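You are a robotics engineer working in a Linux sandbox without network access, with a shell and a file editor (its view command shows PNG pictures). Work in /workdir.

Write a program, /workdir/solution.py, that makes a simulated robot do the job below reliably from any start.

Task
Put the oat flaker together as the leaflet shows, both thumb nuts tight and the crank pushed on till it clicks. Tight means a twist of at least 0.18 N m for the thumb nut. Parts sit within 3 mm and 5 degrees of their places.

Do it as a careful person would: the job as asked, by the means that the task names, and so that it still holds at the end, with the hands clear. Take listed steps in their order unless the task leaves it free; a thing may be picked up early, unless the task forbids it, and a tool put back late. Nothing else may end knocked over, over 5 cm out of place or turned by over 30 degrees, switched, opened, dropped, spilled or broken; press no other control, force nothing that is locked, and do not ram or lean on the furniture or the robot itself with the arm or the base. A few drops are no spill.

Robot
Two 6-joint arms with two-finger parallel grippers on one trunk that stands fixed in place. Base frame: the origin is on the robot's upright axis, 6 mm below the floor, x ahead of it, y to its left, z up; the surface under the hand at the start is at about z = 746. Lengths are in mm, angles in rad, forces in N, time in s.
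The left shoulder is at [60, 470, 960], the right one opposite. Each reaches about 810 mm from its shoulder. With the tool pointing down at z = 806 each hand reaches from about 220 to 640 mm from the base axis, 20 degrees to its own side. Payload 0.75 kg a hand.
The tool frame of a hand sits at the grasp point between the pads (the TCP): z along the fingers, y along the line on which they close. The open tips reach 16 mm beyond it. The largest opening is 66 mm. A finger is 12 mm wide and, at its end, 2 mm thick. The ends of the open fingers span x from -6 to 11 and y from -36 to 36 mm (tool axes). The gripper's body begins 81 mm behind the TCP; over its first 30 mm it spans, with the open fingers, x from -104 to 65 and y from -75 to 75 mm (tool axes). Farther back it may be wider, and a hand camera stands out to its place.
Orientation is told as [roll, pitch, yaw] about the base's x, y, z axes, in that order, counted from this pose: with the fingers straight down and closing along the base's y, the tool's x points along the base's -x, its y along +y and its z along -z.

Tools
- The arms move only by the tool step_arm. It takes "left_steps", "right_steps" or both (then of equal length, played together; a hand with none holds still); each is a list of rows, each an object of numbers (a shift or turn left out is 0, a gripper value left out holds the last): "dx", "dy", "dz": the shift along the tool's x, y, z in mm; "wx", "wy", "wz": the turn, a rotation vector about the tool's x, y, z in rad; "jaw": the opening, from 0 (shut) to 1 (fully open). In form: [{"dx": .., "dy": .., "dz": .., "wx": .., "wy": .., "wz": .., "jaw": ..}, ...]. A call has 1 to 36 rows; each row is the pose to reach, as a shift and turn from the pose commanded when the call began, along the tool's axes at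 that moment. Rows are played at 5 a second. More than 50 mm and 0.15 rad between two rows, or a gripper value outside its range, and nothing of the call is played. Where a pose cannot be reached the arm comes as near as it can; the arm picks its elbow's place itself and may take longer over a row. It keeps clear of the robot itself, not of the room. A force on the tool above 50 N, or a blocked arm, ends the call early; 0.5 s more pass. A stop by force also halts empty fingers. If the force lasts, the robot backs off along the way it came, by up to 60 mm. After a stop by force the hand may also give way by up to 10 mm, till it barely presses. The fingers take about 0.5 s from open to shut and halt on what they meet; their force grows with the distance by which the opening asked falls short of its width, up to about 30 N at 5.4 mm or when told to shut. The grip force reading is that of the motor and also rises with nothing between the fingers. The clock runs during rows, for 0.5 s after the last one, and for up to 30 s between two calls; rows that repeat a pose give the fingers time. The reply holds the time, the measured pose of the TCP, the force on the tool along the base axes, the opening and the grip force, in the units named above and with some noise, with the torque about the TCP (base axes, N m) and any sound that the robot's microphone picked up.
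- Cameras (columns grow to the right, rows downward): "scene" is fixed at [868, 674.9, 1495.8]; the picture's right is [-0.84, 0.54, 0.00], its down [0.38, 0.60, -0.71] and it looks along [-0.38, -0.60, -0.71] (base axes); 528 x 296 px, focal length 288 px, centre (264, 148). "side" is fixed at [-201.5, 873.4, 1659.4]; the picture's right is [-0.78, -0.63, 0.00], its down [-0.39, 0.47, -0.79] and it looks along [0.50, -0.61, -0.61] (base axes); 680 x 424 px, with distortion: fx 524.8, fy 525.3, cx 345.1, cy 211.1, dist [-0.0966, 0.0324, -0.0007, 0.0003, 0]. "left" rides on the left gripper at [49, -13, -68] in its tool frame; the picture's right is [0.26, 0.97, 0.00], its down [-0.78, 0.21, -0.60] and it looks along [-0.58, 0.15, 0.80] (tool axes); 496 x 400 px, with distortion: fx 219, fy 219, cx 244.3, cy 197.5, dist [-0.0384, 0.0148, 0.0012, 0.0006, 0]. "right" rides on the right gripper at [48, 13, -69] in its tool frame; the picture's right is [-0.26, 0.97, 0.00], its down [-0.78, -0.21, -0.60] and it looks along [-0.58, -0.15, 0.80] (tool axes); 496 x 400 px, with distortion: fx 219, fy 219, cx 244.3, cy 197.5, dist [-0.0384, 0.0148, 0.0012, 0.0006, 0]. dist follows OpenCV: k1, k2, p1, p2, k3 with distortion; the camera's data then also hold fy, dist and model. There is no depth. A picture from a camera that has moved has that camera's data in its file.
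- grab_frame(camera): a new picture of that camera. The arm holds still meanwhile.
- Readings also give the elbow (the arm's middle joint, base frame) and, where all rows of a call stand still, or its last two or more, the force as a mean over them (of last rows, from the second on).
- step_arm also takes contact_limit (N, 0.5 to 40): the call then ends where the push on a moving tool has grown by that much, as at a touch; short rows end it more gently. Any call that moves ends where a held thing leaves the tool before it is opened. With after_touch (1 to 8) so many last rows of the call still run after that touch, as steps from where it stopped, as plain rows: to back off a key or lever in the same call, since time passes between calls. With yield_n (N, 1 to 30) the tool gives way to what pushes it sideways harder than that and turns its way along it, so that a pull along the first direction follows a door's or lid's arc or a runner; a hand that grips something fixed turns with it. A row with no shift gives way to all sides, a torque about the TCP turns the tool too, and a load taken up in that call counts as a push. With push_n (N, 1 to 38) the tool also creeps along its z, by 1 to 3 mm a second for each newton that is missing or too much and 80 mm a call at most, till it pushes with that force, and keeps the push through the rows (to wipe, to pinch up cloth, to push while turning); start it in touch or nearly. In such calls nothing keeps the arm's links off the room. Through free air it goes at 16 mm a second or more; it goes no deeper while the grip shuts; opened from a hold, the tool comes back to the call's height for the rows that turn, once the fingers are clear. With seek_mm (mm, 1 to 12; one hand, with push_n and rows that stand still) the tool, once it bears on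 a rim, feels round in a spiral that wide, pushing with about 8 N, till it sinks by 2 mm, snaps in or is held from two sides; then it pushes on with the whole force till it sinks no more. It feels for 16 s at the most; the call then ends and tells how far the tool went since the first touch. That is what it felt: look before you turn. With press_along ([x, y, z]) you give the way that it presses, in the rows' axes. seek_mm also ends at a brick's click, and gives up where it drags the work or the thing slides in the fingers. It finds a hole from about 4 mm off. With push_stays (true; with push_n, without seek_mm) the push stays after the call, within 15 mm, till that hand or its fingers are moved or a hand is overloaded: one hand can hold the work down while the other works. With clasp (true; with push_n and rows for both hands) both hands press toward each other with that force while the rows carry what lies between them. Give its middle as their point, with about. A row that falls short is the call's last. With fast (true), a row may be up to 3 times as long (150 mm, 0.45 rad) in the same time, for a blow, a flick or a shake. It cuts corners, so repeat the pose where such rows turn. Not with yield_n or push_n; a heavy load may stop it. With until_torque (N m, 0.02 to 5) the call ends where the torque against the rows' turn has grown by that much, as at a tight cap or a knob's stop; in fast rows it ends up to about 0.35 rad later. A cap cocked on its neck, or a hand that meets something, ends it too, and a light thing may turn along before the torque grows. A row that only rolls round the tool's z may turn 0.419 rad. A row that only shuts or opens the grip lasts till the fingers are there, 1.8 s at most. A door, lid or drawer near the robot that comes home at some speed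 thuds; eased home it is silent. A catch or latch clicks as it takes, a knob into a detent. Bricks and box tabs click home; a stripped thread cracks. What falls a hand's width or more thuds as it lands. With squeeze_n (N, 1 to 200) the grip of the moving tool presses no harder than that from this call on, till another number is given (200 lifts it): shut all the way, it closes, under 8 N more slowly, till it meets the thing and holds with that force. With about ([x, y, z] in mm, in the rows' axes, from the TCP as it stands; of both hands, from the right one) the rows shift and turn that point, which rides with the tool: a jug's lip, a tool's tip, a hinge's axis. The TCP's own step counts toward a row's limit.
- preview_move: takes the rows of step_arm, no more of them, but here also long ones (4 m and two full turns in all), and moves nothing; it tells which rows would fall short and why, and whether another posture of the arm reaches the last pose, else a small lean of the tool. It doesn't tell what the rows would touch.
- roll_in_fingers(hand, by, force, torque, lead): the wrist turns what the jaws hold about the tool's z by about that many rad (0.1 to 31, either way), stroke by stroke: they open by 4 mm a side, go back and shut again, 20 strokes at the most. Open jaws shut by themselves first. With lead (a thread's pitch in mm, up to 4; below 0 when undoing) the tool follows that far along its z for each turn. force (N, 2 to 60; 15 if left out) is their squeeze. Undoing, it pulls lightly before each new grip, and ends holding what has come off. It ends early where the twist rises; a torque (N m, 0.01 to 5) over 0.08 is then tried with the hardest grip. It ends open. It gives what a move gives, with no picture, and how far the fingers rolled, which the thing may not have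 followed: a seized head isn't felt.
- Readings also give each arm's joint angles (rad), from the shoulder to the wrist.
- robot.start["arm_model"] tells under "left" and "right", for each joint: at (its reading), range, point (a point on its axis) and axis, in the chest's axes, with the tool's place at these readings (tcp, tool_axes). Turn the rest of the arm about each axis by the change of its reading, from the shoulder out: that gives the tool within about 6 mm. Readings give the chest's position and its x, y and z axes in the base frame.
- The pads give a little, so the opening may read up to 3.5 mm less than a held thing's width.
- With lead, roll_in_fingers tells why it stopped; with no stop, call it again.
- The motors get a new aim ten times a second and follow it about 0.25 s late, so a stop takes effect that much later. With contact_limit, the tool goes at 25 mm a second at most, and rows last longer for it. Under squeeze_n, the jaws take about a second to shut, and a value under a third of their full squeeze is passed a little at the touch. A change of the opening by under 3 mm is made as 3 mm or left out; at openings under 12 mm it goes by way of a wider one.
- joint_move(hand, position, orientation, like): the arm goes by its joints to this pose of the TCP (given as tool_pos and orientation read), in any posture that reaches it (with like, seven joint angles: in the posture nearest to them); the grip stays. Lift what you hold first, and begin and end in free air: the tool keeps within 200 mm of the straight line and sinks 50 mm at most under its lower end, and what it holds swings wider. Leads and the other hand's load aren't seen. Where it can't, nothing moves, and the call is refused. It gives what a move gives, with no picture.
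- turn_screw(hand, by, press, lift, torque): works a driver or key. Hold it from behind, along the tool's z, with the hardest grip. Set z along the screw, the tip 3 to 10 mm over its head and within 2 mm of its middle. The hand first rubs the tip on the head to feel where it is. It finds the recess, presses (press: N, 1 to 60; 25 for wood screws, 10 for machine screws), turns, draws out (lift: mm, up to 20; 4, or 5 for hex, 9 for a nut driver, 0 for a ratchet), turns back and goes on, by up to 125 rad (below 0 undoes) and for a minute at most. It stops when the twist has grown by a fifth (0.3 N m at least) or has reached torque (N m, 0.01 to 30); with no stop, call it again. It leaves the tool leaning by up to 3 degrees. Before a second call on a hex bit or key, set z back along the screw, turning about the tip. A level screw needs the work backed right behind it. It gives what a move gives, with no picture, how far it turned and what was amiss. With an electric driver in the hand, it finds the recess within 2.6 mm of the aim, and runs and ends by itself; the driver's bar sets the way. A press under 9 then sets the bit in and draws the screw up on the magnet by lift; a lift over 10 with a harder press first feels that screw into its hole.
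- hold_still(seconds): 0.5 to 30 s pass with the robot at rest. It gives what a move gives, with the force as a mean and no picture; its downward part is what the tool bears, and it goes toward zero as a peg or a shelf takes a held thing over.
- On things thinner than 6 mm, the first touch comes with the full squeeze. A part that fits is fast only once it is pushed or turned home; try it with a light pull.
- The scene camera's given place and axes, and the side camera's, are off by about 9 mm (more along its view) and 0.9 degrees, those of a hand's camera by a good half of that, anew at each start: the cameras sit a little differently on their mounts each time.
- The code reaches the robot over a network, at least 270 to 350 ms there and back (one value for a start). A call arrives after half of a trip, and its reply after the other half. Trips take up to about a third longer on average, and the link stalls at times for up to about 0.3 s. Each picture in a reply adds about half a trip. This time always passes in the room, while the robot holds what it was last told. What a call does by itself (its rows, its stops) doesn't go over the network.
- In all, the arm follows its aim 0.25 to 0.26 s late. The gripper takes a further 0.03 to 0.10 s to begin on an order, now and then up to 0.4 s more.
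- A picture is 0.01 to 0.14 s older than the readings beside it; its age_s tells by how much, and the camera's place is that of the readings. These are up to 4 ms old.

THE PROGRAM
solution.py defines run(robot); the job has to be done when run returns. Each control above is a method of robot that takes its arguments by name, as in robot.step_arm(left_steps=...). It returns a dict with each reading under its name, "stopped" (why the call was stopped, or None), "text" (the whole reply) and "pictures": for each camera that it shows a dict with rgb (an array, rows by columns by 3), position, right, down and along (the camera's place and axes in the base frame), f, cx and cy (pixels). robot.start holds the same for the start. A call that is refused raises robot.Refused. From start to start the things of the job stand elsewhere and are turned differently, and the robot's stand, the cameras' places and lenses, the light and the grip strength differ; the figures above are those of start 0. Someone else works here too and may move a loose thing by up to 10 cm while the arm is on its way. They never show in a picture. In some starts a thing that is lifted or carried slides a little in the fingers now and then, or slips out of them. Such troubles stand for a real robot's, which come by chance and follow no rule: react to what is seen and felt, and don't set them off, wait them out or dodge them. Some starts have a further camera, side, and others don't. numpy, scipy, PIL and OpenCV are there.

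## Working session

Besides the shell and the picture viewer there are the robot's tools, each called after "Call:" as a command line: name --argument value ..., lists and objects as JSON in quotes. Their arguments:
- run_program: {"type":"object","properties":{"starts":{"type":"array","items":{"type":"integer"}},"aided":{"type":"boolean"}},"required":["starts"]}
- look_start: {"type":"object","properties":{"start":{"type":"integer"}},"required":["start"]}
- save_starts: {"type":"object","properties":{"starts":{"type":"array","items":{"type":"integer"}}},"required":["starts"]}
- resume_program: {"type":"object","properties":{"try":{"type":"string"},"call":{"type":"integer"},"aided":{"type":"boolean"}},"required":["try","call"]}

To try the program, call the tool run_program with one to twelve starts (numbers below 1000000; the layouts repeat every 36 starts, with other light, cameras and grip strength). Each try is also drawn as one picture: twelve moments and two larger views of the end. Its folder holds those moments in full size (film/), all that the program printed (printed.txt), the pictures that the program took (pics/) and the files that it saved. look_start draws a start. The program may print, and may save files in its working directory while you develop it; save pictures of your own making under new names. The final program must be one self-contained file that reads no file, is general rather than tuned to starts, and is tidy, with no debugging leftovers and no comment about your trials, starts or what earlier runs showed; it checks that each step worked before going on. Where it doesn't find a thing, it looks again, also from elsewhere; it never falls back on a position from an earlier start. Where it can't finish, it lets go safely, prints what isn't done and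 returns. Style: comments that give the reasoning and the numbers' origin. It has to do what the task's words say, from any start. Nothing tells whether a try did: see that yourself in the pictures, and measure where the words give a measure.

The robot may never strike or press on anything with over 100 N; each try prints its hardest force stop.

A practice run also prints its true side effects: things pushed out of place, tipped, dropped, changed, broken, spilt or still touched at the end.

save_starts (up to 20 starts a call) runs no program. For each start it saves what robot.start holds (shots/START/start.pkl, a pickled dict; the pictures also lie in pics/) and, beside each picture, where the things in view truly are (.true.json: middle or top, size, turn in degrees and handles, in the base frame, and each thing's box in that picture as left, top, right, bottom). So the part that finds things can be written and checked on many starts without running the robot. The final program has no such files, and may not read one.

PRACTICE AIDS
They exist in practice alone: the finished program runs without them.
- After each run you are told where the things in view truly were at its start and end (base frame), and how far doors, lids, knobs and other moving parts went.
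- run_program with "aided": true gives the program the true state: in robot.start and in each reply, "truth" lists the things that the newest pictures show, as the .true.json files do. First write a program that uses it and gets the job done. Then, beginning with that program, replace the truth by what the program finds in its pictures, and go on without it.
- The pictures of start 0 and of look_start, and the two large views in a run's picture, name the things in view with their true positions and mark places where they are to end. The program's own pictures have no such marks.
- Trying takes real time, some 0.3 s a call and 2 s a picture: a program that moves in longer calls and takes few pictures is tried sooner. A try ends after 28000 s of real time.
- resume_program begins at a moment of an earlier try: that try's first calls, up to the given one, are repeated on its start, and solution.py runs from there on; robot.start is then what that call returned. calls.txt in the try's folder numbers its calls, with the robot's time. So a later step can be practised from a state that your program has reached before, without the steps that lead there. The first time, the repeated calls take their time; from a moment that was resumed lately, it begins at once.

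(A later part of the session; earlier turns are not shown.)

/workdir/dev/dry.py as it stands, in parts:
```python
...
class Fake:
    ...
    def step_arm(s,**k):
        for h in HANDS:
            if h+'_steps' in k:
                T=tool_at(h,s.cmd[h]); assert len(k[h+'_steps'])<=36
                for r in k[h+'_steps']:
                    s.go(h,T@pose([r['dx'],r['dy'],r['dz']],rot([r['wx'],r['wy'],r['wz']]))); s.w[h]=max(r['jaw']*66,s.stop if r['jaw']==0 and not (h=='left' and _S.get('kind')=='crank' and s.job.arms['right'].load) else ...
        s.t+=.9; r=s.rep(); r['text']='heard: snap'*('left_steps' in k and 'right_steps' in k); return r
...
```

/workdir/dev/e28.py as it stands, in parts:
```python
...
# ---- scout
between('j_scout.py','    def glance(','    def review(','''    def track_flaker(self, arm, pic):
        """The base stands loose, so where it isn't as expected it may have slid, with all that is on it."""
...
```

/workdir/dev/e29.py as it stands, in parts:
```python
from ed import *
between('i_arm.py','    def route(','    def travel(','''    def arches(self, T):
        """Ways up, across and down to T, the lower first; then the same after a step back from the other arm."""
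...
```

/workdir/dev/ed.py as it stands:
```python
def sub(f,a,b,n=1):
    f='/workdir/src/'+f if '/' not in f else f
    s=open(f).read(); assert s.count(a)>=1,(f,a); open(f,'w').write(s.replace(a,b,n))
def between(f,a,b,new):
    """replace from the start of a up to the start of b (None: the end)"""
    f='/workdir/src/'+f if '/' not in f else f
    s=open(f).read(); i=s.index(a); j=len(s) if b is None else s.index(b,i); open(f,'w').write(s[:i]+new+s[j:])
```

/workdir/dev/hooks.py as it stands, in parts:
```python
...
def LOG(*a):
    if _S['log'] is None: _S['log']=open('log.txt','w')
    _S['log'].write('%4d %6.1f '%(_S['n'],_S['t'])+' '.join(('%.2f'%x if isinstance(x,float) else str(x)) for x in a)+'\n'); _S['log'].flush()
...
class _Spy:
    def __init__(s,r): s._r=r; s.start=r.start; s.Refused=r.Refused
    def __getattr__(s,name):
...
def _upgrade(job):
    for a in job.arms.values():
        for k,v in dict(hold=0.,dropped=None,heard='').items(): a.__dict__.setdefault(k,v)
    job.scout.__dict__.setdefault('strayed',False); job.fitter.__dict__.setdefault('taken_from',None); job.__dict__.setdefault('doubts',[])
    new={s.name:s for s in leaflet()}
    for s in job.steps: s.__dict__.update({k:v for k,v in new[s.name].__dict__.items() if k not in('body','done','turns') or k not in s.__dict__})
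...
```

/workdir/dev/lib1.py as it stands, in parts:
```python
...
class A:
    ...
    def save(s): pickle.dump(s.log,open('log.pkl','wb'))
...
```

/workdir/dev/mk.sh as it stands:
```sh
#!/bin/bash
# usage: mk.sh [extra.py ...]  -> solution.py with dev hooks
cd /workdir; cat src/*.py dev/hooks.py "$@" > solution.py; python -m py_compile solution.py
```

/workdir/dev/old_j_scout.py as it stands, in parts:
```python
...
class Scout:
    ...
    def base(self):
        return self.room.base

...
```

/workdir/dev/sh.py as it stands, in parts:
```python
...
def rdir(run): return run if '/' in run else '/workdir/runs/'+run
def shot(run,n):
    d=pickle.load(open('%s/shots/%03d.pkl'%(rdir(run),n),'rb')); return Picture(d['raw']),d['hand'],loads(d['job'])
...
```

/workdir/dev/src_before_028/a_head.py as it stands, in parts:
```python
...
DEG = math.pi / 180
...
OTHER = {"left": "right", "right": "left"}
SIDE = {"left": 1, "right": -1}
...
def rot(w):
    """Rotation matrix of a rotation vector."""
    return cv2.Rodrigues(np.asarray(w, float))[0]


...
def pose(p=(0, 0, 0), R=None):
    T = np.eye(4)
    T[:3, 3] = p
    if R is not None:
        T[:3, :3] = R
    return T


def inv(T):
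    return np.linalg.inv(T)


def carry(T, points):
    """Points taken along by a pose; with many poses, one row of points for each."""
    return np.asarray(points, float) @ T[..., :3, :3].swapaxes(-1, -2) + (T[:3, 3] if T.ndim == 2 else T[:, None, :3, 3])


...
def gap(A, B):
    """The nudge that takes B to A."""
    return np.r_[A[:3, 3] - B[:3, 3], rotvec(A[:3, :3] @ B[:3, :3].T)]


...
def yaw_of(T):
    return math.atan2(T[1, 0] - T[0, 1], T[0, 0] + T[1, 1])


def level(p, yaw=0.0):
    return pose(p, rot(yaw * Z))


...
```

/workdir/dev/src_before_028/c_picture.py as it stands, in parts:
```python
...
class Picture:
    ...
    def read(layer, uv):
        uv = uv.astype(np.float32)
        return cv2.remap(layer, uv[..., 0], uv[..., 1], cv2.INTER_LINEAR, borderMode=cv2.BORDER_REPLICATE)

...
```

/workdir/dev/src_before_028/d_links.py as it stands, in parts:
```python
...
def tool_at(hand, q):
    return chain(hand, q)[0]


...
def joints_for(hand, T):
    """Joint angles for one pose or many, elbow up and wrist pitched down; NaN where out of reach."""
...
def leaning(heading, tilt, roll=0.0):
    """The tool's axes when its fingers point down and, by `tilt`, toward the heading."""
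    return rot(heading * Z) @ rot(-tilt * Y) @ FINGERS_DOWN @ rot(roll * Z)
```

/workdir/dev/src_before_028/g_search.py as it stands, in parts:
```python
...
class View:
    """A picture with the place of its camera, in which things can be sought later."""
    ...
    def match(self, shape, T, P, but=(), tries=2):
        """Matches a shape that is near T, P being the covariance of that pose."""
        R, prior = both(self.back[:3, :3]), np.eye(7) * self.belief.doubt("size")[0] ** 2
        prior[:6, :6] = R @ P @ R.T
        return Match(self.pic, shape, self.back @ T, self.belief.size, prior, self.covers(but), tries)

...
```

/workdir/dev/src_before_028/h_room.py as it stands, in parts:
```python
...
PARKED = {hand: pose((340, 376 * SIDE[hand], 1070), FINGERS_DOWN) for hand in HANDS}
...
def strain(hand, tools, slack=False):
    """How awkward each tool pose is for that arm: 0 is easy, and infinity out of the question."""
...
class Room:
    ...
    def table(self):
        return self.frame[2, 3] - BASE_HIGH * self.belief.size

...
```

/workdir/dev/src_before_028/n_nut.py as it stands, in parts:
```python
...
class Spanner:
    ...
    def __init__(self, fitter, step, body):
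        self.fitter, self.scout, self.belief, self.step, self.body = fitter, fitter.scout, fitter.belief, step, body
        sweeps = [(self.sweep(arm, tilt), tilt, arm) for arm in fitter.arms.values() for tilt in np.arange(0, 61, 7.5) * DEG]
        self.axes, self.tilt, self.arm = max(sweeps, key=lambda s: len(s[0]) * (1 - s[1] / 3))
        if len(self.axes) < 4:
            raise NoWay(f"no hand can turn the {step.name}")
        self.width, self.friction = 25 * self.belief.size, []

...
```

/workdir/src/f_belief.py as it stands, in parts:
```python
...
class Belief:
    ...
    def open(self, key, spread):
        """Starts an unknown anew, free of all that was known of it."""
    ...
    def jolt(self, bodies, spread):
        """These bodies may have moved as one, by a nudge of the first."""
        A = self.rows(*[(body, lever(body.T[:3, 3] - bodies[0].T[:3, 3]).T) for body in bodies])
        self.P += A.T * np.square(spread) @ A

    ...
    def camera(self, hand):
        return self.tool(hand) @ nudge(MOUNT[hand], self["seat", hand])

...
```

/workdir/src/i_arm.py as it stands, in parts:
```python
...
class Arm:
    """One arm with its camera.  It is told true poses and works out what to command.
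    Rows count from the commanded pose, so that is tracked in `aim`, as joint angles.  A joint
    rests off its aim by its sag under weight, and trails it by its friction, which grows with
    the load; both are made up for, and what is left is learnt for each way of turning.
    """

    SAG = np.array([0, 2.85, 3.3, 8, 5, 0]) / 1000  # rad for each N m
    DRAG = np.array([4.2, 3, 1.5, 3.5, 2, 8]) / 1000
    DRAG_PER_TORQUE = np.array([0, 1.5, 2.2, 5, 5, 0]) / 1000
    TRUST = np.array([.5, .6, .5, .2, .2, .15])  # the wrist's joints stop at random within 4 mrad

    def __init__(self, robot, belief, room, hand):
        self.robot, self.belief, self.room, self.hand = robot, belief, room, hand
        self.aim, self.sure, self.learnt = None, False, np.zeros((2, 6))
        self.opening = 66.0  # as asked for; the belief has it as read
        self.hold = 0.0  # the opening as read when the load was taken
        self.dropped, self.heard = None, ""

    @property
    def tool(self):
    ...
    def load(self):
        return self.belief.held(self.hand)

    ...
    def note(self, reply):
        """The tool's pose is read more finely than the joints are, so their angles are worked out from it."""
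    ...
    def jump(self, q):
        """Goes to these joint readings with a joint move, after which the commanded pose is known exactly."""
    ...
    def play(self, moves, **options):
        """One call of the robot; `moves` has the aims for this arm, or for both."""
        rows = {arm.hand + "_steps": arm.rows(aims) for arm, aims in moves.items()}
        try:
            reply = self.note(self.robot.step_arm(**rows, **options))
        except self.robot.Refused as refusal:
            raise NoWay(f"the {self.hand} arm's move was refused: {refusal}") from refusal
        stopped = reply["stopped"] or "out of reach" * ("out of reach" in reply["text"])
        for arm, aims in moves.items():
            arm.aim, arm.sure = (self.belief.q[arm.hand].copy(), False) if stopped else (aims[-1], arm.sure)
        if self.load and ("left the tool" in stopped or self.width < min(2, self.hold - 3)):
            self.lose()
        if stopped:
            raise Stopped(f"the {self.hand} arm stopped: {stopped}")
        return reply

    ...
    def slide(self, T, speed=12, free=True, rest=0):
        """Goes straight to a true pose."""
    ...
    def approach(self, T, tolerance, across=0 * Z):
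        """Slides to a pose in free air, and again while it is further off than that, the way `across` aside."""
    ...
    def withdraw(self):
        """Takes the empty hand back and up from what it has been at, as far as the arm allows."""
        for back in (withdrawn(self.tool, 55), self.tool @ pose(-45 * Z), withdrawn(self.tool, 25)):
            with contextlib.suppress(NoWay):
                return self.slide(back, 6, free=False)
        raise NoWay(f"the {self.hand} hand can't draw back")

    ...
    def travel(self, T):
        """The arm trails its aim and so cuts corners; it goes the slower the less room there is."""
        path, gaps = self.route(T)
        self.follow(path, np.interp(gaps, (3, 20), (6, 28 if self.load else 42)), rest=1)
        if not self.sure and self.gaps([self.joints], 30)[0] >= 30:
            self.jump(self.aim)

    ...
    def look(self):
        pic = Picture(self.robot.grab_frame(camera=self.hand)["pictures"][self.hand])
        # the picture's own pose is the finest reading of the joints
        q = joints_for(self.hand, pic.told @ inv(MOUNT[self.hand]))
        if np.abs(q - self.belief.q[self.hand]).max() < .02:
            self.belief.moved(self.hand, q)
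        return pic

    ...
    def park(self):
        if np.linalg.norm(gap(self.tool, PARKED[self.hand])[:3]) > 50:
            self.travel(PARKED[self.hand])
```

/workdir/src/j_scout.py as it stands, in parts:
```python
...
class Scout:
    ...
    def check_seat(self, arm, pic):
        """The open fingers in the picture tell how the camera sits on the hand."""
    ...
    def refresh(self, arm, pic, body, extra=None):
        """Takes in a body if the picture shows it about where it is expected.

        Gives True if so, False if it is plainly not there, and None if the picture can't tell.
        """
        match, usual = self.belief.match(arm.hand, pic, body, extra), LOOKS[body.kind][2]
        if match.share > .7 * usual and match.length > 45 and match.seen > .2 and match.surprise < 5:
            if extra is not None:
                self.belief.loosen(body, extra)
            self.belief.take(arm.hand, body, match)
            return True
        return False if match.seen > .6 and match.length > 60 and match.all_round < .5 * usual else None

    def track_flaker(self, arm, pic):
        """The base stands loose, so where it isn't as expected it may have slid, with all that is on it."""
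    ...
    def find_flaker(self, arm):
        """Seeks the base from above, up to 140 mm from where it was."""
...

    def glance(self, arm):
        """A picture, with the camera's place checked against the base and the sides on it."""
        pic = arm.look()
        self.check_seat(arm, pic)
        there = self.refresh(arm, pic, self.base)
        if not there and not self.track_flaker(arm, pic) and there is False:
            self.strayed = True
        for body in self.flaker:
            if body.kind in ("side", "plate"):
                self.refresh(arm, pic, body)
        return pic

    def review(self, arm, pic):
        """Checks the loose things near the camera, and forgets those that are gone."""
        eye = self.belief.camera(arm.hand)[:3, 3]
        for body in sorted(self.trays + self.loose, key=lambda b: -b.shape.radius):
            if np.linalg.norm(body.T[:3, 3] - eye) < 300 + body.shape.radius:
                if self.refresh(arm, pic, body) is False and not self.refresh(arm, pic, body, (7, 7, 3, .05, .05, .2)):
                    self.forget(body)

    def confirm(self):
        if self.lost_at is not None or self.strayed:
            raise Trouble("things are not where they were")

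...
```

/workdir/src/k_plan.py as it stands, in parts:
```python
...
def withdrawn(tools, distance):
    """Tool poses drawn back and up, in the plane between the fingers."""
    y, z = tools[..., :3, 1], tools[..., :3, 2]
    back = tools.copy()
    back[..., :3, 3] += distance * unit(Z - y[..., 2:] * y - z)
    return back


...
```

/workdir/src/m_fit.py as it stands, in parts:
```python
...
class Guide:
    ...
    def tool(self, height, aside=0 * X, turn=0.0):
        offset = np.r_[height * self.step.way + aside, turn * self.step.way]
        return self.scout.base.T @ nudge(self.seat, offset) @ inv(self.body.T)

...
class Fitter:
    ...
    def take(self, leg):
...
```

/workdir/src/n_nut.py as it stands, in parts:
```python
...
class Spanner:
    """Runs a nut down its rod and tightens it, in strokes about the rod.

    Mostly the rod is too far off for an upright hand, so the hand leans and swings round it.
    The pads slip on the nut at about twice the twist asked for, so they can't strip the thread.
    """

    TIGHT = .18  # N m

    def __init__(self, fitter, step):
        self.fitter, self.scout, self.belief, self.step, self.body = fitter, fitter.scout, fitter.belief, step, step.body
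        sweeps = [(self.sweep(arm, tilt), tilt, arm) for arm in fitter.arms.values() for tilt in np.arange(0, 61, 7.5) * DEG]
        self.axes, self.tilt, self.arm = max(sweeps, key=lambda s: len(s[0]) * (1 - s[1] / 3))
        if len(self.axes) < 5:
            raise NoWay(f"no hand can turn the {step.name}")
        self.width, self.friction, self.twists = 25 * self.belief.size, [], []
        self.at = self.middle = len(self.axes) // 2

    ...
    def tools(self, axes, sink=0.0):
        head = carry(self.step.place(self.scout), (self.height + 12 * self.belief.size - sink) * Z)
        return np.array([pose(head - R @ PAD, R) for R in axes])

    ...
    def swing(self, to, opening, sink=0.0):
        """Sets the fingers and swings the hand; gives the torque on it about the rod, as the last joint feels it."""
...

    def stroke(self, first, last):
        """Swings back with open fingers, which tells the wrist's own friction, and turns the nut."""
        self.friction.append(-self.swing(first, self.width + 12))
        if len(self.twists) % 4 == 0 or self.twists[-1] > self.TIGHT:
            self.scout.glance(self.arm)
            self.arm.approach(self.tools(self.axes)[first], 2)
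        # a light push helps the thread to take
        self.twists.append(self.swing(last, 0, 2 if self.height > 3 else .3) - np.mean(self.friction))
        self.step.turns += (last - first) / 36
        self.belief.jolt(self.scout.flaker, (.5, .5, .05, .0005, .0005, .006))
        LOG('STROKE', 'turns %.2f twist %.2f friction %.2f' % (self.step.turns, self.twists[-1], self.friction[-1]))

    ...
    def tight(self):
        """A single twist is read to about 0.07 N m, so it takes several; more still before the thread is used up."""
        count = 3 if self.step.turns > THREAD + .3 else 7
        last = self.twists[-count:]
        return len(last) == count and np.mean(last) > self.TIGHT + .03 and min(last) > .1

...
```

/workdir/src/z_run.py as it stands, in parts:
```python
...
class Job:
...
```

```bash
cd /workdir; cp -r src dev/src_before_032; cd dev; cat > e1.py <<'E'
from ed import *
between('n_nut.py','    The pads slip on the nut','    def __init__','''    With the full squeeze, a tight nut may turn the whole flaker on the table.  So the nut is run
    down with a light squeeze, at which the pads slip first, and tightened in very short strokes.
    """

    TIGHT = .18  # N m
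    LIGHT = 12  # N: the pads then slip at 0.1 to 0.3 N m
    FEWEST, MOST = 4.7, 8.0  # the turns that a thread may take

''')
sub('n_nut.py',"self.width, self.friction, self.twists = 25 * self.belief.size, [], []","self.width, self.friction = 25 * self.belief.size, []")
between('n_nut.py','    def stroke(',None,'''    def back(self, to, look):
        """Swings back with open fingers, which tells the wrist's own friction."""
        self.friction.append(-self.swing(to, self.width + 12))
        if look:
            self.scout.glance(self.arm)
            self.scout.confirm()
            self.arm.approach(self.tools(self.axes)[to], 2)

    def turn(self, to, squeeze):
        """Turns the nut and gives the twist that is felt.  At first a light push helps the thread to take."""
        turns, self.arm.squeeze = (to - self.at) / 36, squeeze
        self.belief.jolt(self.scout.flaker, (.5, .5, .05, .0005, .0005, .006))
        twist = self.swing(to, 0, 2 if self.height > 3 else .3) - np.mean(self.friction)
        self.step.turns += turns
        LOG('STROKE', 'turns %.2f twist %.2f friction %.2f' % (self.step.turns, twist, self.friction[-1]), squeeze)
        return twist

    def run_down(self, snug):
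        """Turns lightly till that twist is felt three times running, or the thread must be used up."""
        last, twists = len(self.axes) - 1, [0, 0, 0]
        while self.step.turns < self.MOST and min(twists[-3:]) < snug:
            # pads that slip a long way roll off the nut, so near the end the strokes are short
            short = self.step.turns + last / 36 > self.FEWEST
            self.back(self.middle - 2 if short else 0, len(self.friction) % 5 == 0)
            twists.append(self.turn(self.middle + 2 if short else last, self.LIGHT) * short)

    def tighten(self):
        """Says whether the twist was felt, or was seen to turn the flaker, which takes over 0.3 N m.

        A leaning hand's reading is off by up to 0.3 N m, so it only counts for much once the thread is used up.
        """
        twists, yaw = [], yaw_of(self.scout.base.T)
        doubt = .3 * math.tan(self.tilt) * (self.step.turns < self.MOST)
        self.back(self.middle, True)
        for _ in range(9):
            twists.append(self.turn(self.middle + 1, Arm.FULL))
            self.belief.jolt(self.scout.flaker, (2, 2, .05, .0005, .0005, .06))
            self.back(self.middle, True)
            if yaw - yaw_of(self.scout.base.T) > 3 * DEG or len(twists) > 3 and np.mean(twists[-3:]) > self.TIGHT + .06 + doubt:
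                return True
        return np.mean(sorted(twists)[-3:]) > self.TIGHT + doubt

    def run(self):
        """Says whether the nut is known to be tight."""
        arm = self.arm
        self.fitter.arms[OTHER[arm.hand]].park()
        arm.opening = self.width + 12
        arm.travel(withdrawn(self.tools(self.axes)[self.middle], 30))
        self.scout.glance(arm)
        self.scout.confirm()
        arm.slide(self.tools(self.axes)[self.middle], 6)
        try:
            for snug in (.08, np.inf):
                self.run_down(snug)
                if tight := self.tighten():
                    break
        finally:
            arm.squeeze = Arm.FULL
        arm.withdraw()
        return tight


''')
sub('i_arm.py',"""stop at random within 4 mrad
""","""stop at random within 4 mrad
    FULL = 200  # the squeeze that stands for no limit
""")
sub('i_arm.py',"""        self.dropped, self.heard = None, ""
""","""        self.squeeze = self.squeeze_told = self.FULL
        self.dropped, self.heard = None, ""
""")
sub('i_arm.py',"""        try:
            reply = self.note(self.robot.step_arm(**rows, **options))
""","""        if self.squeeze != self.squeeze_told:
            options["squeeze_n"] = self.squeeze
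        try:
            reply = self.note(self.robot.step_arm(**rows, **options))
            self.squeeze_told = self.squeeze
""")
between('j_scout.py','    def glance(','    def review(','''    def glance(self, arm):
        """A picture, with the camera's place checked against the flaker's large parts."""
        pic, marks = arm.look(), [body for body in self.flaker if body.kind in ("side", "plate")]
        self.check_seat(arm, pic)
        there = self.refresh(arm, pic, self.base)
        if not any([there or self.track_flaker(arm, pic)] + [self.refresh(arm, pic, body) for body in marks]):
            matches = [self.belief.match(arm.hand, pic, body) for body in [self.base] + marks]
            length, found = sum(m.length for m in matches), sum(m.length * m.share for m in matches)
            self.strayed |= there is False or length > 500 and found < .22 * length
        return pic

''')
sub('/workdir/dev/hooks.py',"dict(hold=0.,dropped=None,heard='')","dict(hold=0.,dropped=None,heard='',squeeze=200,squeeze_told=200)")
E
python e1.py; cat core.py | head -40; grep -n "LOOKS" -A8 ../src/g_search.py | head -24
```

```text
import glob,sys
import os; os.environ["OMP_NUM_THREADS"]=os.environ["OPENBLAS_NUM_THREADS"]="1"
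sys.path.insert(0,'/workdir/dev')
for f in sorted(glob.glob('/workdir/src/*.py')): exec(compile(open(f).read(),f,'exec'))
from data import pics,lab
from mont import mont
import json,pickle,time
SC=np.array(json.load(open('/workdir/dev/scales.json')))*.9627
np.set_printoptions(precision=2,suppress=True,linewidth=180)
def draw(pic,lines,s=2,crop=None,gain=1.3,text=''):
    im=cv2.resize(np.clip(pic.rgb*gain,0,255).astype(np.uint8),None,fx=s,fy=s,interpolation=cv2.INTER_CUBIC)
    for l in lines:
        if l is None or not l.length: continue
        f=getattr(l,'found',np.ones(len(l.uv))*-1)
        for uv,k in zip(l.uv,f):
            u,v=np.round((uv+.5)*s-.5).astype(int); r=0 if s<3 else 1
            cv2.circle(im,(u,v),r,(0,255,255) if k<0 else (0,255,0) if k>.35 else (255,0,0),-1)
    if crop is not None:
        x0,y0,w,h=crop; x0=int(np.clip(x0,0,pic.w-w)); y0=int(np.clip(y0,0,pic.h-h)); im=im[y0*s:(y0+h)*s,x0*s:(x0+w)*s].copy()
    cv2.putText(im,text,(3,16),0,.55,(255,255,0),1)
    return im
def cov(*s): return np.diag(np.array(s,float)**2)
5:LOOKS = {"base": ("warm", .6, .7), "side": ("warm", .6, .62), "plate": ("warm", .6, .85), "block": ("pale", .5, .6),
6-         "clamp": ("dark", .4, .75), "nut": ("warm", .5, .75), "cup": ("blue", .05, .57), "brush": ("warm", .2, .6),
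7-         "lid": ("warm", .6, .6), "hopper": ("grey", .4, .66), "long roller": ("grey", .6, .45),
8-         "short roller": ("grey", .6, .45), "crank": ("warm", .3, .62), "left tray": ("green", .3, .75),
9-         "right tray": ("green", .3, .75)}
10-
11-
12-def colours(pic):
13-    """How well each pixel fits each colour, from 0 to 1; the table's grey sets the white balance."""
--
64:        shape, size, (colour, least, _) = SHAPES[kind], self.belief.size, LOOKS[kind]
65-        paint, found = self.colour[colour] * free, []
66-        # a first sieve: about the spot there is the colour, table or tray, and edges of all directions
67-        middles = carry(self.back, spots + carry(rest, shape.middle * size))
68-        width = 1 + int(2 * shape.radius * self.pic.f[0] / max(self.camera[2, 3] - spots[0, 2], 100))
69-        edges = np.array([cv2.dilate(layer * free, np.ones((width, width))) for layer in self.pic.nearness(4)[::2]])
70-        ground = cv2.blur(self.colour["pale"] + self.colour["green"], (width + 20, width + 20))
71-        likely = cv2.blur(paint, (width, width)) * (edges.min(0) > .15) * (ground > .2)
72-        spots = spots[self.lookup(likely, middles) > least / 12]
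--
108:        return self.lookup(self.colour[LOOKS[kind][0]], points).mean() if len(points) else 0.0
109-
110-    def streaks(self, T, y):
111-        """How clearly something runs along a roller's axis at y: only the long shaft reaches beyond 70 mm."""
```

```bash
cd /workdir/dev; cat > t30.py <<'E'
from sh import *
for run in sys.argv[1:]:
    out=[]; t=time.time()
    for f in sorted(glob.glob(rdir(run)+'/shots/*.pkl'))[:230]:
        n=int(f[-7:-4]); pic,hand,job=shot(run,n); s=job.scout
        if s.base is None or n<8: continue
        arm=job.arms[hand]; arm.look=lambda: pic; s.strayed=False; y=yaw_of(s.base.T); p=s.base.T[:3,3].copy()
        s.glance(arm)
        if s.strayed: out.append(str(n))
        elif abs(y-yaw_of(s.base.T))>2*DEG: out.append('%d(turn %.0f)'%(n,(yaw_of(s.base.T)-y)/DEG))
    print(run,'strayed',' '.join(out),'%.0fs'%(time.time()-t),flush=True)
E
(python t30.py 031_start8 031_start21 031_start2 031_start22 > /tmp/a.txt 2>&1 &) ; python t30.py 031_start10 031_start25 031_start20 031_start32; sleep 5; cat /tmp/a.txt
```

```text
031_start10 strayed 109 110 111 112 113 117 119 120 121 122 123 124 125 126 127 130 131 132 133 134 135 136 139 140 141 142 145 149 156 157 158 160 162 163 168 169 170 171 172 173 174 176 180 181 182 183 184 185 186 191 192 193 194 195 198 199 30s
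031_start25 strayed  21s
031_start20 strayed 27(turn 3) 21s
031_start32 strayed  16s
031_start8 strayed 126 127 128 129 130 131 135 136 137 138 139 140 141 18s
031_start21 strayed  21s
031_start2 strayed  15s
031_start22 strayed  17s
```

```bash
cd /workdir/dev; cat > t31.py <<'E'
from sh import *
import re
# spin tracking: turn the belief by 8 deg and shift 3 mm, jolt, glance
for run in ['031_start21','031_start25','031_start32','031_start8','031_start10','031_start20','031_start2']:
    L=open(rdir(run)+'/log.txt').read().split('\n'); ns=[]; on=0
    for l in L:
        if 'STROKE' in l: on=float(l.split()[4])<5.5
        if 'TWIST' in l: on=0
        if on and ' PIC ' in l: ns.append(int(l.split()[3]))
    out=[]
    for n in ns[:6]:
      for a in (0,8):
        pic,hand,job=shot(run,n); s=job.scout; arm=job.arms[hand]; arm.look=lambda: pic; y=yaw_of(s.base.T)
        c=(arm.tool[:3,3]+s.base.T[:3,3])/2; M=level(c,a*DEG)@pose(-c)
        for b in s.flaker: b.T=M@b.T
        job.belief.jolt(s.flaker,(2,2,.05,.0005,.0005,.06)); s.glance(arm)
        out.append('%.1f%s'%((yaw_of(s.base.T)-y)/DEG,'S'*s.strayed))
    print(run,' '.join(out))
for n in (149,156,157,158,160,162,163,168,169):
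    pic,hand,job=shot('031_start10',n); s=job.scout; arm=job.arms[hand]; c=[0]
    def ol(*a,**k): c[0]+=1; return [View(job.belief,hand,pic)]*(c[0]==1)
    s.outlook=ol; t=time.time(); seen=job.belief.match(hand,pic,s.base).seen
    try: s.find_flaker(arm); print(n,'seen %.2f'%seen,s.base.T[:3,3],yaw_of(s.base.T)/DEG,'%.1fs'%(time.time()-t))
    except Trouble as e: print(n,'seen %.2f'%seen,e)
E
python t31.py
```

```text
031_start21 -0.2 -0.1 -0.3 -0.2 0.0 0.2 0.0 0.1 -0.0 0.1 -0.2 -0.2Traceback (most recent call last):
  File "/workdir/dev/t31.py", line 17, in <module>
    out.append('%.1f%s'%((yaw_of(s.base.T)-y)/DEG,'S'*s.strayed))
                                                  ~~~^~~~~~~~~~
TypeError: can't multiply sequence by non-int of type 'numpy.bool'
```

```bash
cd /workdir/dev; sed -i "s/'S'\*s.strayed/'S'*bool(s.strayed)/" t31.py; python t31.py
```

```text
031_start21 -0.2 -0.1 -0.3 -0.2 0.0 0.2 0.0 0.1 -0.0 0.1 -0.2 -0.2
031_start25 0.0 8.0 0.0 8.0 0.0 8.0 0.0 8.0 0.0 8.0 0.0 8.0
031_start32 0.2 0.1 -0.1 -0.1 -0.0 0.0 -0.1 -0.2
031_start8 0.8 0.9 -0.1 -0.0 0.1 0.1 0.4 0.4
031_start10 0.1 0.2 -0.5 -0.4 -0.2 -0.1
031_start20 -0.5 -0.3 -0.1 -0.1 -0.3 -0.4 -0.2 -0.2 -0.6 -0.6
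031_start2 0.0 0.1 -0.0 0.1
149 seen 0.19 the base is not to be seen
156 seen 0.32 the base is not to be seen
157 seen 0.43 the base is not to be seen
158 seen 0.29 the base is not to be seen
160 seen 0.28 the base is not to be seen
162 seen 0.43 the base is not to be seen
163 seen 0.43 the base is not to be seen
168 seen 0.50 the base is not to be seen
169 seen 0.31 the base is not to be seen
```

```bash
cd /workdir/dev; grep -A4 "STROKE turns 2.67" ../runs/031_start25/log.txt | grep PIC; python sh.py 031_start10 157,162,168 1 3; cp m.png m1.png; n=$(grep -A4 "STROKE turns 2.67" ../runs/031_start25/log.txt | grep PIC | awk '{print $4}'); python sh.py 031_start25 $n,$((n+4)),$((n+5)) 1 3; python -c "
from PIL import Image
a,b=Image.open('m1.png'),Image.open('m.png'); c=Image.new('RGB',(a.width,a.height+b.height)); c.paste(a,(0,0)); c.paste(b,(0,a.height)); c.save('m.png')"
```

```text
 487 1208.5 PIC 131 right
```

View /workdir/dev/m.png

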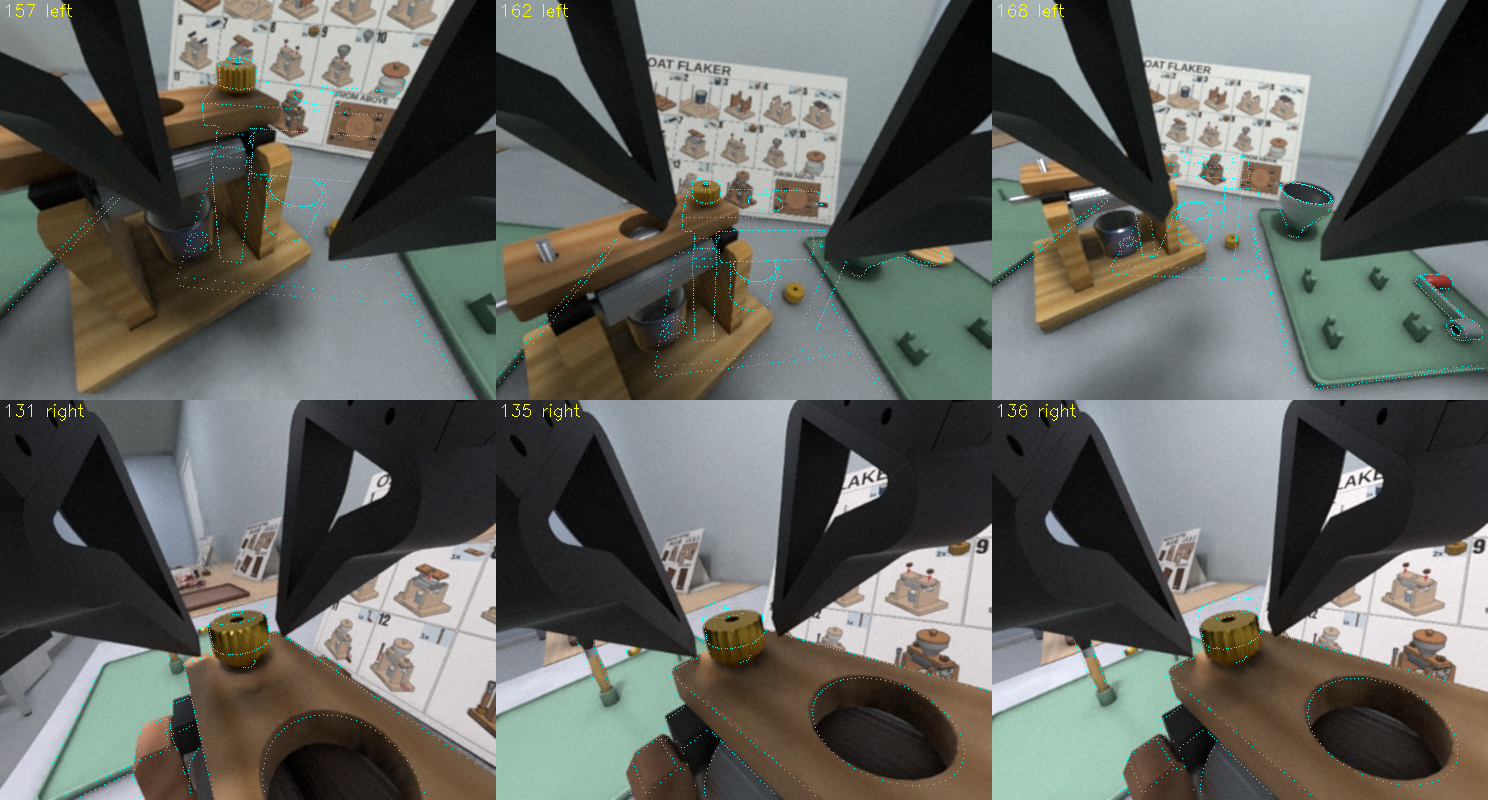

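```bash
cd /workdir/dev; python - <<'E'
from ed import *
sub('j_scout.py',"match.length > 45 and match.seen > .2 and match.surprise < 5:","match.length > (45 if match.seen > .2 else 450) and match.surprise < 5:")
E
cat > t32.py <<'E'
from sh import *
for run in sys.argv[1:]:
  k=0
  for f in sorted(glob.glob(rdir(run)+'/shots/*.pkl'))[130:]:
    n=int(f[-7:-4]); pic,hand,job=shot(run,n); s=job.scout; arm=job.arms[hand]; c=[0]
    C=job.belief.camera(hand); p=carry(inv(C),s.base.T[:3,3]); d=np.linalg.norm(p)
    if not (260<d<520 and p[2]/d>.8 and C[2,3]-s.base.T[2,3]>.75*d): continue
    def ol(*a,**k): c[0]+=1; return [View(job.belief,hand,pic)]*(c[0]==1)
    s.outlook=ol; t=time.time(); seen=job.belief.match(hand,pic,s.base).seen
    try: s.find_flaker(arm); print(n,'seen %.2f'%seen,s.base.T[:3,3],yaw_of(s.base.T)/DEG,'%.1fs'%(time.time()-t))
    except Trouble as e: print(n,'seen %.2f'%seen,e)
    k+=1
    if k>7: break
E
python t32.py 031_start10 031_start8; sed -i "s/^for run in .*/for run in ['031_start25']:/; /^for n in (149/,\$d" t31.py; python t31.py
```

```text
133 seen 0.17 the base is not to be seen
134 seen 0.26 the base is not to be seen
135 seen 0.39 the base is not to be seen
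136 seen 0.20 the base is not to be seen
140 seen 0.46 [436.48  94.65 757.43] 49.01585395083266 0.4s
162 seen 0.43 the base is not to be seen
163 seen 0.43 the base is not to be seen
169 seen 0.31 the base is not to be seen
131 seen 0.08 the base is not to be seen
137 seen 0.08 the base is not to be seen
141 seen 0.27 the base is not to be seen
031_start25 -0.1 -0.1 -0.3 -0.3 -0.4 -0.4 -0.3 -0.3 -0.3 -0.3 -0.9 -0.9
```

```bash
cd /workdir/dev; python sh.py 031_start10 135,140,163 1 3; sed -n 36,106p ../src/g_search.py
```

```text
        self.back, self.leads = inv(self.camera), {}
        self.robot = belief.covers(hand, [body for body in belief.bodies if not body.hand])

    def covers(self, but=()):
        return self.robot + [(b.shape, self.back @ b.T, self.belief.size, 1.0) for b in self.belief.bodies
                             if not b.hand and b not in but and "tray" not in b.kind]

    def shows(self, points, covers):
        """Which of these points, in the camera's frame, are in the picture with nothing in front."""
        free = self.pic.inside(self.pic.project(points)) & (points[:, 2] > 20)
        for shape, T, size, margin in covers:
            back = inv(T)
            free[free] = ~shape.hides(back[:3, 3] / size, carry(back, points[free]) / size, margin - 1)
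        return free

    def lookup(self, layer, points, *first):
        uv = np.rint(self.pic.project(points)).astype(int)
        inside = self.pic.inside(uv, 1) & (points[..., 2] > 20)
        return layer[(*first, uv[..., 1] * inside, uv[..., 0] * inside)] * inside

    def unexplained(self):
        """1 where neither the robot nor a known thing is in the picture."""
        grid = np.mgrid[4:self.pic.h - 4:4, 4:self.pic.w - 4:4]
        free = self.shows(self.pic.rays(np.c_[grid[1].ravel(), grid[0].ravel()]) * 900, self.covers())
        return cv2.resize(free.reshape(grid[0].shape).astype(np.float32), (self.pic.w, self.pic.h))

    def guesses(self, kind, rest, spots, yaws, free):
        """Rough poses with their scores: `rest` turned by one of the yaws and set on one of the spots."""
        shape, size, (colour, least, _) = SHAPES[kind], self.belief.size, LOOKS[kind]
        paint, found = self.colour[colour] * free, []
        # a first sieve: about the spot there is the colour, table or tray, and edges of all directions
        middles = carry(self.back, spots + carry(rest, shape.middle * size))
        width = 1 + int(2 * shape.radius * self.pic.f[0] / max(self.camera[2, 3] - spots[0, 2], 100))
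        edges = np.array([cv2.dilate(layer * free, np.ones((width, width))) for layer in self.pic.nearness(4)[::2]])
        ground = cv2.blur(self.colour["pale"] + self.colour["green"], (width + 20, width + 20))
        likely = cv2.blur(paint, (width, width)) * (edges.min(0) > .15) * (ground > .2)
        spots = spots[self.lookup(likely, middles) > least / 12]
        # which edges show changes little within a tile
        tiles = np.unique(spots[:, :2] // max(100, shape.radius), axis=0, return_inverse=True)[1].ravel()
        for tile, yaw in itertools.product(np.unique(tiles), yaws):
            here = spots[tiles == tile]
            T = self.back @ level(here.mean(0), yaw) @ rest
            shifts = ((here - here.mean(0)) @ self.back[:3, :3].T)[:, None].astype(np.float32)
            inside = self.lookup(paint, shifts + carry(T, shape.filling[:24] * size).astype(np.float32)).mean(1)
            here, shifts, inside = (a[inside > .6 * least] for a in (here, shifts, inside))
            if len(here):
                eye = inv(T)[:3, 3] / size
                p, run, weight, _ = shape.seen_from(eye)
                total = np.cumsum(weight * np.linalg.norm(np.cross(run, unit(p - eye)), axis=1))
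                pick = np.searchsorted(total, (np.arange(48) + .5) / 48 * total[-1])
                pick = pick[~shape.hides(eye, p[pick])]
                q = shifts + carry(T, p[pick] * size).astype(np.float32)
                tangent = self.pic.project(q + (run[pick] @ T[:3, :3].T).astype(np.float32)) - self.pic.project(q)
                bins = np.rint(np.arctan2(tangent[..., 0], -tangent[..., 1]) / math.pi * Picture.BINS).astype(int)
                edges = self.lookup(self.pic.nearness(6 if shape.radius > 100 else 4), q, bins % Picture.BINS)
                # a long thing's ends count as much as its flanks, which any straight edge would match
                t = unit(tangent[len(here) // 2])
                edges = edges @ (t @ np.linalg.inv(t.T @ t + np.eye(2)) * t).sum(1) / 2
                score = edges + .4 * np.minimum(inside / min(1, 1.7 * least), 1)
                found += [(score[i], level(here[i], yaw) @ rest) for i in np.argsort(-score)[:4] if score[i] > .4]
        return found

    def match(self, shape, T, P, but=(), tries=2):
        """Matches a shape that is near T, P being the covariance of that pose."""
        R, prior = both(self.back[:3, :3]), np.eye(7) * self.belief.doubt("size")[0] ** 2
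        prior[:6, :6] = R @ P @ R.T
        return Match(self.pic, shape, self.back @ T, self.belief.size, prior, self.covers(but), tries)

    def paint(self, kind, match, but=()):
        """The share of a match's inside that has the part's colour, of what nothing hides."""
        points = carry(match.T, SHAPES[kind].filling * match.size)
```

View /workdir/dev/m.png

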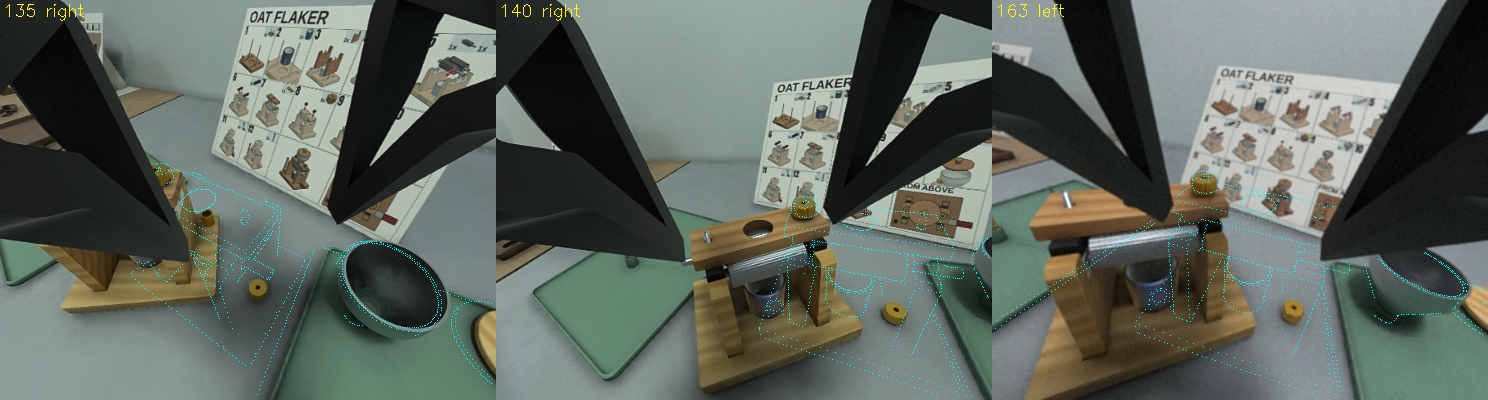

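```bash
cd /workdir; for r in 2 32; do awk '/CHECKPOINT attempt crank/{c++} c>=1&&c<=2' runs/031_start$r/log.txt | grep -v "match [a-bd-z]" | cut -c1-260 | head -26; done; cat dev/t27.py; grep -l preview_move runs/*/solution.py | head -3
```

```text
 686 1782.0 CHECKPOINT attempt crank cpu 88
 686 1782.0 TAKE crank right cost 4.8 tilt 14 w 20.4 spot None
 687 1790.3   move right v42 to [ 245.  -518.5  819.3] err [1.3 1.2 0.7] [-0.3 -0.4 -0.3] w 27.4 F [2.0, 0.0, 3.6]
 688 1790.3 PIC 158 right
 688 1790.3   TRUTH crank [251.0, -547.0, 755.0] yaw -12.00 tilt 90 [744.0, 766.0]
 688 1790.3   match crank share 0.60 len 535 seen 0.81 sur 0.9 [-1.66 -1.63 -0.11] [-1.35  0.42 -0.24]
 689 1793.5   move right v6 to [ 236.1 -519.1  787.1] err [1.6 0.  0.3] [-0.1 -0.5  0.1] w 27.4 F [0.5, -1.6, 3.7]
 690 1793.5 PIC 159 right
 690 1793.5   TRUTH crank [251.0, -547.0, 755.0] yaw -12.00 tilt 90 [744.0, 766.0]
 690 1793.5   match crank share 0.58 len 500 seen 0.59 sur 2.5 [-0.23 -0.86 -0.47] [-0.6  -0.27  0.56]
 691 1796.2   move right v6 to [ 231.  -518.   764.8] err [ 2.   0.7 -0.3] [ 0.  -0.1  0. ] w 27.4 F [0.7, -1.8, 4.1]
 692 1797.4   move right v6 to [ 230.8 -518.9  765.1] err [ 1.8 -0.1  0. ] [ 0.1 -0.4 -0.4] w 27.4 F [4.4, 0.6, -6.1]
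 693 1799.0   grip right 0.0 -> 20.0
 694 1801.4 TEXT step_arm stopped in row 6 (right hand): the held thing left the tool; the commanded pose is now the measured one
 694 1801.4 TROUBLE the crank has left the fingers
 695 1802.8   grip right 10.0 -> 10.0
 696 1806.0   move right v6 to [ 240.2 -520.7  849.1] err [-0.8 -0.6  0.3] [ 0.1 -0.4  0.3] w 10.0 F [-0.6, -0.8, -5.8]
 696 1806.0 FORGET crank
 696 1806.0 CHECKPOINT attempt crank cpu 90
 697 1810.7   move right v42 to [ 290.7 -492.7  955.7] err [ 0.2 -1.1  1.1] [-0.3 -0.5 -0.1] w 65.8 F [0.2, 0.8, -4.0]
 699 1811.7 PIC 160 right
 699 1811.7   TRUTH crank [250.0, -548.0, 755.0] yaw -11.00 tilt 90 [744.0, 766.0]
 700 1816.6 TEXT step_arm right hand out of reach, approached as far as the arm can: row 17 (row 17: the arm would meet the robot's body; short by 7.0 mm and 0.0 rad)
 700 1816.6 TROUBLE the right arm stopped: out of reach
 670 1762.7 CHECKPOINT attempt crank cpu 80
 670 1762.7 TAKE crank right cost 6.4 tilt 17 w 20.7 spot [ 303. -427.  763.]
 671 1772.3   move right v42 to [ 230.9 -521.8  825.3] err [-2.8  0.1 -2.4] [-0.2  0.1 -0.3] w 27.7 F [1.1, -0.2, 4.4]
 672 1772.3 PIC 161 right
 672 1772.3   TRUTH crank [238.0, -556.0, 761.0] yaw -14.00 tilt 90 [750.0, 772.0]
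 672 1772.3   match crank share 0.65 len 525 seen 0.75 sur 1.5 [-1.07  0.72  0.02] [-0.06  0.29 -0.14]
 673 1775.6   move right v6 to [ 223.6 -520.4  796.1] err [-0.8  1.  -0. ] [-0.1  0.1 -0.1] w 27.7 F [1.5, 0.3, 3.8]
 674 1775.6 PIC 162 right
 674 1775.6   TRUTH crank [238.0, -556.0, 761.0] yaw -14.00 tilt 90 [750.0, 772.0]
 674 1775.6   match crank share 0.50 len 312 seen 0.36 sur 0.8 [0.14 0.2  0.19] [ 0.21  0.18 -0.13]
 675 1777.9 TEXT step_arm right hand out of reach, approached as far as the arm can: row 4 (row 4: the arm would meet the robot's body; short by 7.0 mm and 0.0 rad)
 675 1777.9 TROUBLE the right arm stopped: out of reach
 676 1781.2   move right v6 to [ 235.9 -520.7  840.5] err [-1.3 -0.7  0.7] [ 0.4 -0.2  0.1] w 27.7 F [0.2, -0.6, -6.3]
 676 1781.2 CHECKPOINT attempt crank cpu 85
 676 1781.2 TAKE crank right cost 6.3 tilt 17 w 20.7 spot [ 303. -427.  763.]
 677 1787.0   move right v42 to [ 236.1 -523.4  828.9] err [ 2.3 -1.9  1. ] [ 0.1 -0.3 -0.2] w 27.7 F [0.6, 1.9, 3.2]
 678 1787.0 PIC 163 right
 678 1787.0   TRUTH crank [238.0, -556.0, 761.0] yaw -14.00 tilt 90 [750.0, 772.0]
 678 1787.0   match crank share 0.63 len 545 seen 0.80 sur 0.8 [-0.51 -0.08 -0.07] [-0.12  0.06 -0.02]
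 679 1790.3   move right v6 to [ 224.1 -521.8  796.6] err [-0.3 -0.5  0.3] [ 0.  -0.4 -0. ] w 27.7 F [1.6, -1.6, 4.2]
 680 1790.3 PIC 164 right
 680 1790.3   TRUTH crank [238.0, -556.0, 761.0] yaw -14.00 tilt 90 [750.0, 772.0]
 680 1790.3   match crank share 0.52 len 327 seen 0.38 sur 1.0 [ 0.13 -0.22  0.06] [ 0.04 -0.06 -0.13]
 681 1792.7 TEXT step_arm right hand out of reach, approached as far as the arm can: row 4 (row 4: the arm would meet the robot's body; short by 5.0 mm and 0.0 rad)
 681 1792.7 TROUBLE the right arm stopped: out of reach
 682 1796.0   move right v6 to [ 235.  -522.4  839.2] err [-1.2 -0.8  1.2] [-0.2 -0.8 -0. ] w 27.7 F [0.6, -1.2, -5.7]
from sh import *
import sys,pickle
for n in sys.argv[1:]:
    job=loads(open('/workdir/dev/prep_011_start%s.pkl'%n,'rb').read()); S=job.scout; B=job.belief; k=B.size; job.room.unseen=0
    steps=leaflet()
    for s in steps[:14]:
        for b in S.loose:
            if b.kind==s.kind: b.T=s.place(S); b.fitted=True; break
    if not S.of_kind('crank'): continue
    body=S.of_kind('crank')[0]; P=Planner(S,body); a=P.stop_at(body.T); g=P.seat(steps[14])
    print(n,'base',S.base.T[:3,3].round(),'crank',body.T[:3,3].round(),'axis',body.T[:3,1].round(2),'x',body.T[:3,0].round(2))
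    for i,G in enumerate(P.grips):
        pre=(a.costs[1,i].min(),g.costs[1,i].min())
        if np.isfinite(pre).any() and G[0,2]<0 and G[1,2]>-.1:
            while a.check(1,i): pass
            while g.check(1,i): pass
            print('   lean %3.0f'%(math.asin(G[1,2])/DEG),'in ' if G[1,0]>0 else 'out',np.round(pre,1),np.round([a.costs[1,i].min(),g.costs[1,i].min()],1),np.round(g.tools[i,g.costs[1,i].argmin(),:3,2],2))
    l=Planner(S,body).first_leg(steps[14]); print('  leg',l and (round(l.cost,1),l.spot is not None))
```

```bash
cd /workdir; cat > dev/x7.py <<'E'
def run(robot):
    import json
    job=Job(robot); out=[]
    for h,a in job.arms.items(): a.jump(joints_for(h,PARKED[h]))
    rng=np.random.default_rng(0)
    for i in range(420):
        h='right' if i%4 else 'left'; arm=job.arms[h]; s=SIDE[h]
        for _ in range(100):
            y=s*rng.uniform(-60,720) if i%2 else s*rng.uniform(400,650); z=rng.choice([765,765,765,800,850,900,960])
            R=leaning(rng.uniform(-math.pi,math.pi),rng.uniform(0,35)*DEG); R=R@rot(rng.uniform(-math.pi,math.pi)*Z)
            Ts=[pose((x,y,z),R) for x in np.arange(400,100,-10)]
            if np.isfinite(strain(h,np.array(Ts[:15]))).all(): break
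        else: continue
        q0,q1=arm.aim,joints_for(h,Ts[0]); lead=[tool_at(h,q0+(q1-q0)*t) for t in (.2,.4,.6,.8)]
        back=inv(tool_at(h,arm.aim)); jaw=float(rng.choice([.4,1]))
        rows=[dict(zip(("dx","dy","dz","wx","wy","wz"),gap(back@T,np.eye(4)).tolist()),jaw=jaw) for T in lead+Ts]
        try: r=robot.preview_move(**{h+'_steps':rows}); t=r['text']
        except robot.Refused as e: t='REFUSED '+str(e)
        out.append(dict(h=h,y=y,z=float(z),R=R.tolist(),jaw=jaw,text=t))
    json.dump(out,open('probe.json','w')); print(len(out))
E
dev/mk.sh dev/x7.py && echo built
```

```text
built
```

Call:
run_program --starts '[2]' --aided true

```text
start 2: the program ran to its end; ended at 130 s after 422 calls; force stops 0; side effects: none; picture: runs/032_start2/film.png
truly, at the start (base frame, mm): flaker side middle [561.0, 251.0, 799.0], turned -99.0 degrees; bearing block middle [552.0, 127.0, 754.0], turned -99.0 degrees; bearing clamp middle [467.0, 146.0, 752.0], turned -87.0 degrees; flaker side middle [552.0, 195.0, 799.0], turned -99.0 degrees; bearing block middle [462.0, 73.0, 754.0], turned -117.0 degrees; bearing clamp middle [413.0, 25.0, 747.0], turned 82.0 degrees; flake cup middle [449.0, 259.0, 769.0], turned -99.0 degrees; top plate middle [344.0, 140.0, 751.0], turned -99.0 degrees; flaker brush middle [436.0, 195.0, 800.0], turned -99.0 degrees; short roller middle [250.0, -410.0, 765.0], turned 168.0 degrees; long roller middle [318.0, -436.0, 765.0], turned 168.0 degrees; hopper middle [466.0, -391.0, 785.0], turned -8.0 degrees; hopper lid middle [438.0, -534.0, 763.0], turned 10.0 degrees; thumb nut middle [450.0, 329.0, 748.0], turned 22.0 degrees; thumb nut middle [590.0, 306.0, 748.0], turned -150.0 degrees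; crank middle [252.0, -547.0, 755.0], turned -12.0 degrees
truly, at the end (base frame, mm): flaker side middle [561.0, 251.0, 799.0], turned -99.0 degrees; bearing block middle [552.0, 127.0, 754.0], turned -99.0 degrees; bearing clamp middle [467.0, 146.0, 752.0], turned -87.0 degrees; flaker side middle [552.0, 195.0, 799.0], turned -99.0 degrees; bearing block middle [462.0, 73.0, 754.0], turned -117.0 degrees; bearing clamp middle [413.0, 25.0, 747.0], turned 82.0 degrees; flake cup middle [449.0, 259.0, 769.0], turned -99.0 degrees; top plate middle [344.0, 140.0, 751.0], turned -99.0 degrees; flaker brush middle [436.0, 195.0, 800.0], turned -99.0 degrees; short roller middle [250.0, -410.0, 765.0], turned 168.0 degrees; long roller middle [318.0, -436.0, 765.0], turned 168.0 degrees; hopper middle [466.0, -391.0, 785.0], turned -8.0 degrees; hopper lid middle [438.0, -534.0, 763.0], turned 10.0 degrees; thumb nut middle [450.0, 329.0, 748.0], turned 22.0 degrees; thumb nut middle [590.0, 306.0, 748.0], turned -150.0 degrees; crank middle [252.0, -547.0, 755.0], turned -12.0 degrees
420
```

```bash
cd /workdir; python - <<'E'
import json,re,collections
d=json.load(open('runs/032_start2/probe.json'))
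for e in d[:4]: print(e['h'],round(e['y']),e['z'],[l[:420] for l in e['text'].split('\n') if not l.startswith(('time','left_','right_','chest'))])
print(collections.Counter(re.sub(r'[\d.]+','',m) for e in d for m in re.findall(r'row \d+: ([^;)]*)',e['text'])))
E
```

```text
left 559 800.0 ["left hand would fall short: row 22, 23, 24, 25, 26, 27, 28, 29, 30, 31, 32, 33, 34 (row 22: the arm would meet the robot's body; short by 7.0 mm and 0.0 rad; no clear posture reaches the last pose from here)"]
right -652 800.0 ['every row is in reach']
right -604 850.0 ["right hand would fall short: row 25, 26, 27, 28, 29, 30, 31, 32, 33, 34 (row 25: the arm would meet the robot's body; short by 11.0 mm and 0.0 rad; no clear posture reaches the last pose from here; it does with the tool turned by [0.367, 0.384, 0.0] rad about the base axes)"]
right -77 765.0 ["right hand would fall short: row 20, 21, 22, 23, 24, 25, 26, 27, 28, 29, 30, 31, 32, 33, 34 (row 20: the arm would meet the robot's body; short by 4.0 mm and 0.0 rad; no clear posture reaches the last pose from here)"]
Counter({"the arm would meet the robot's body": 322, 'joint  at its end ( is at the shoulder': 35})
```

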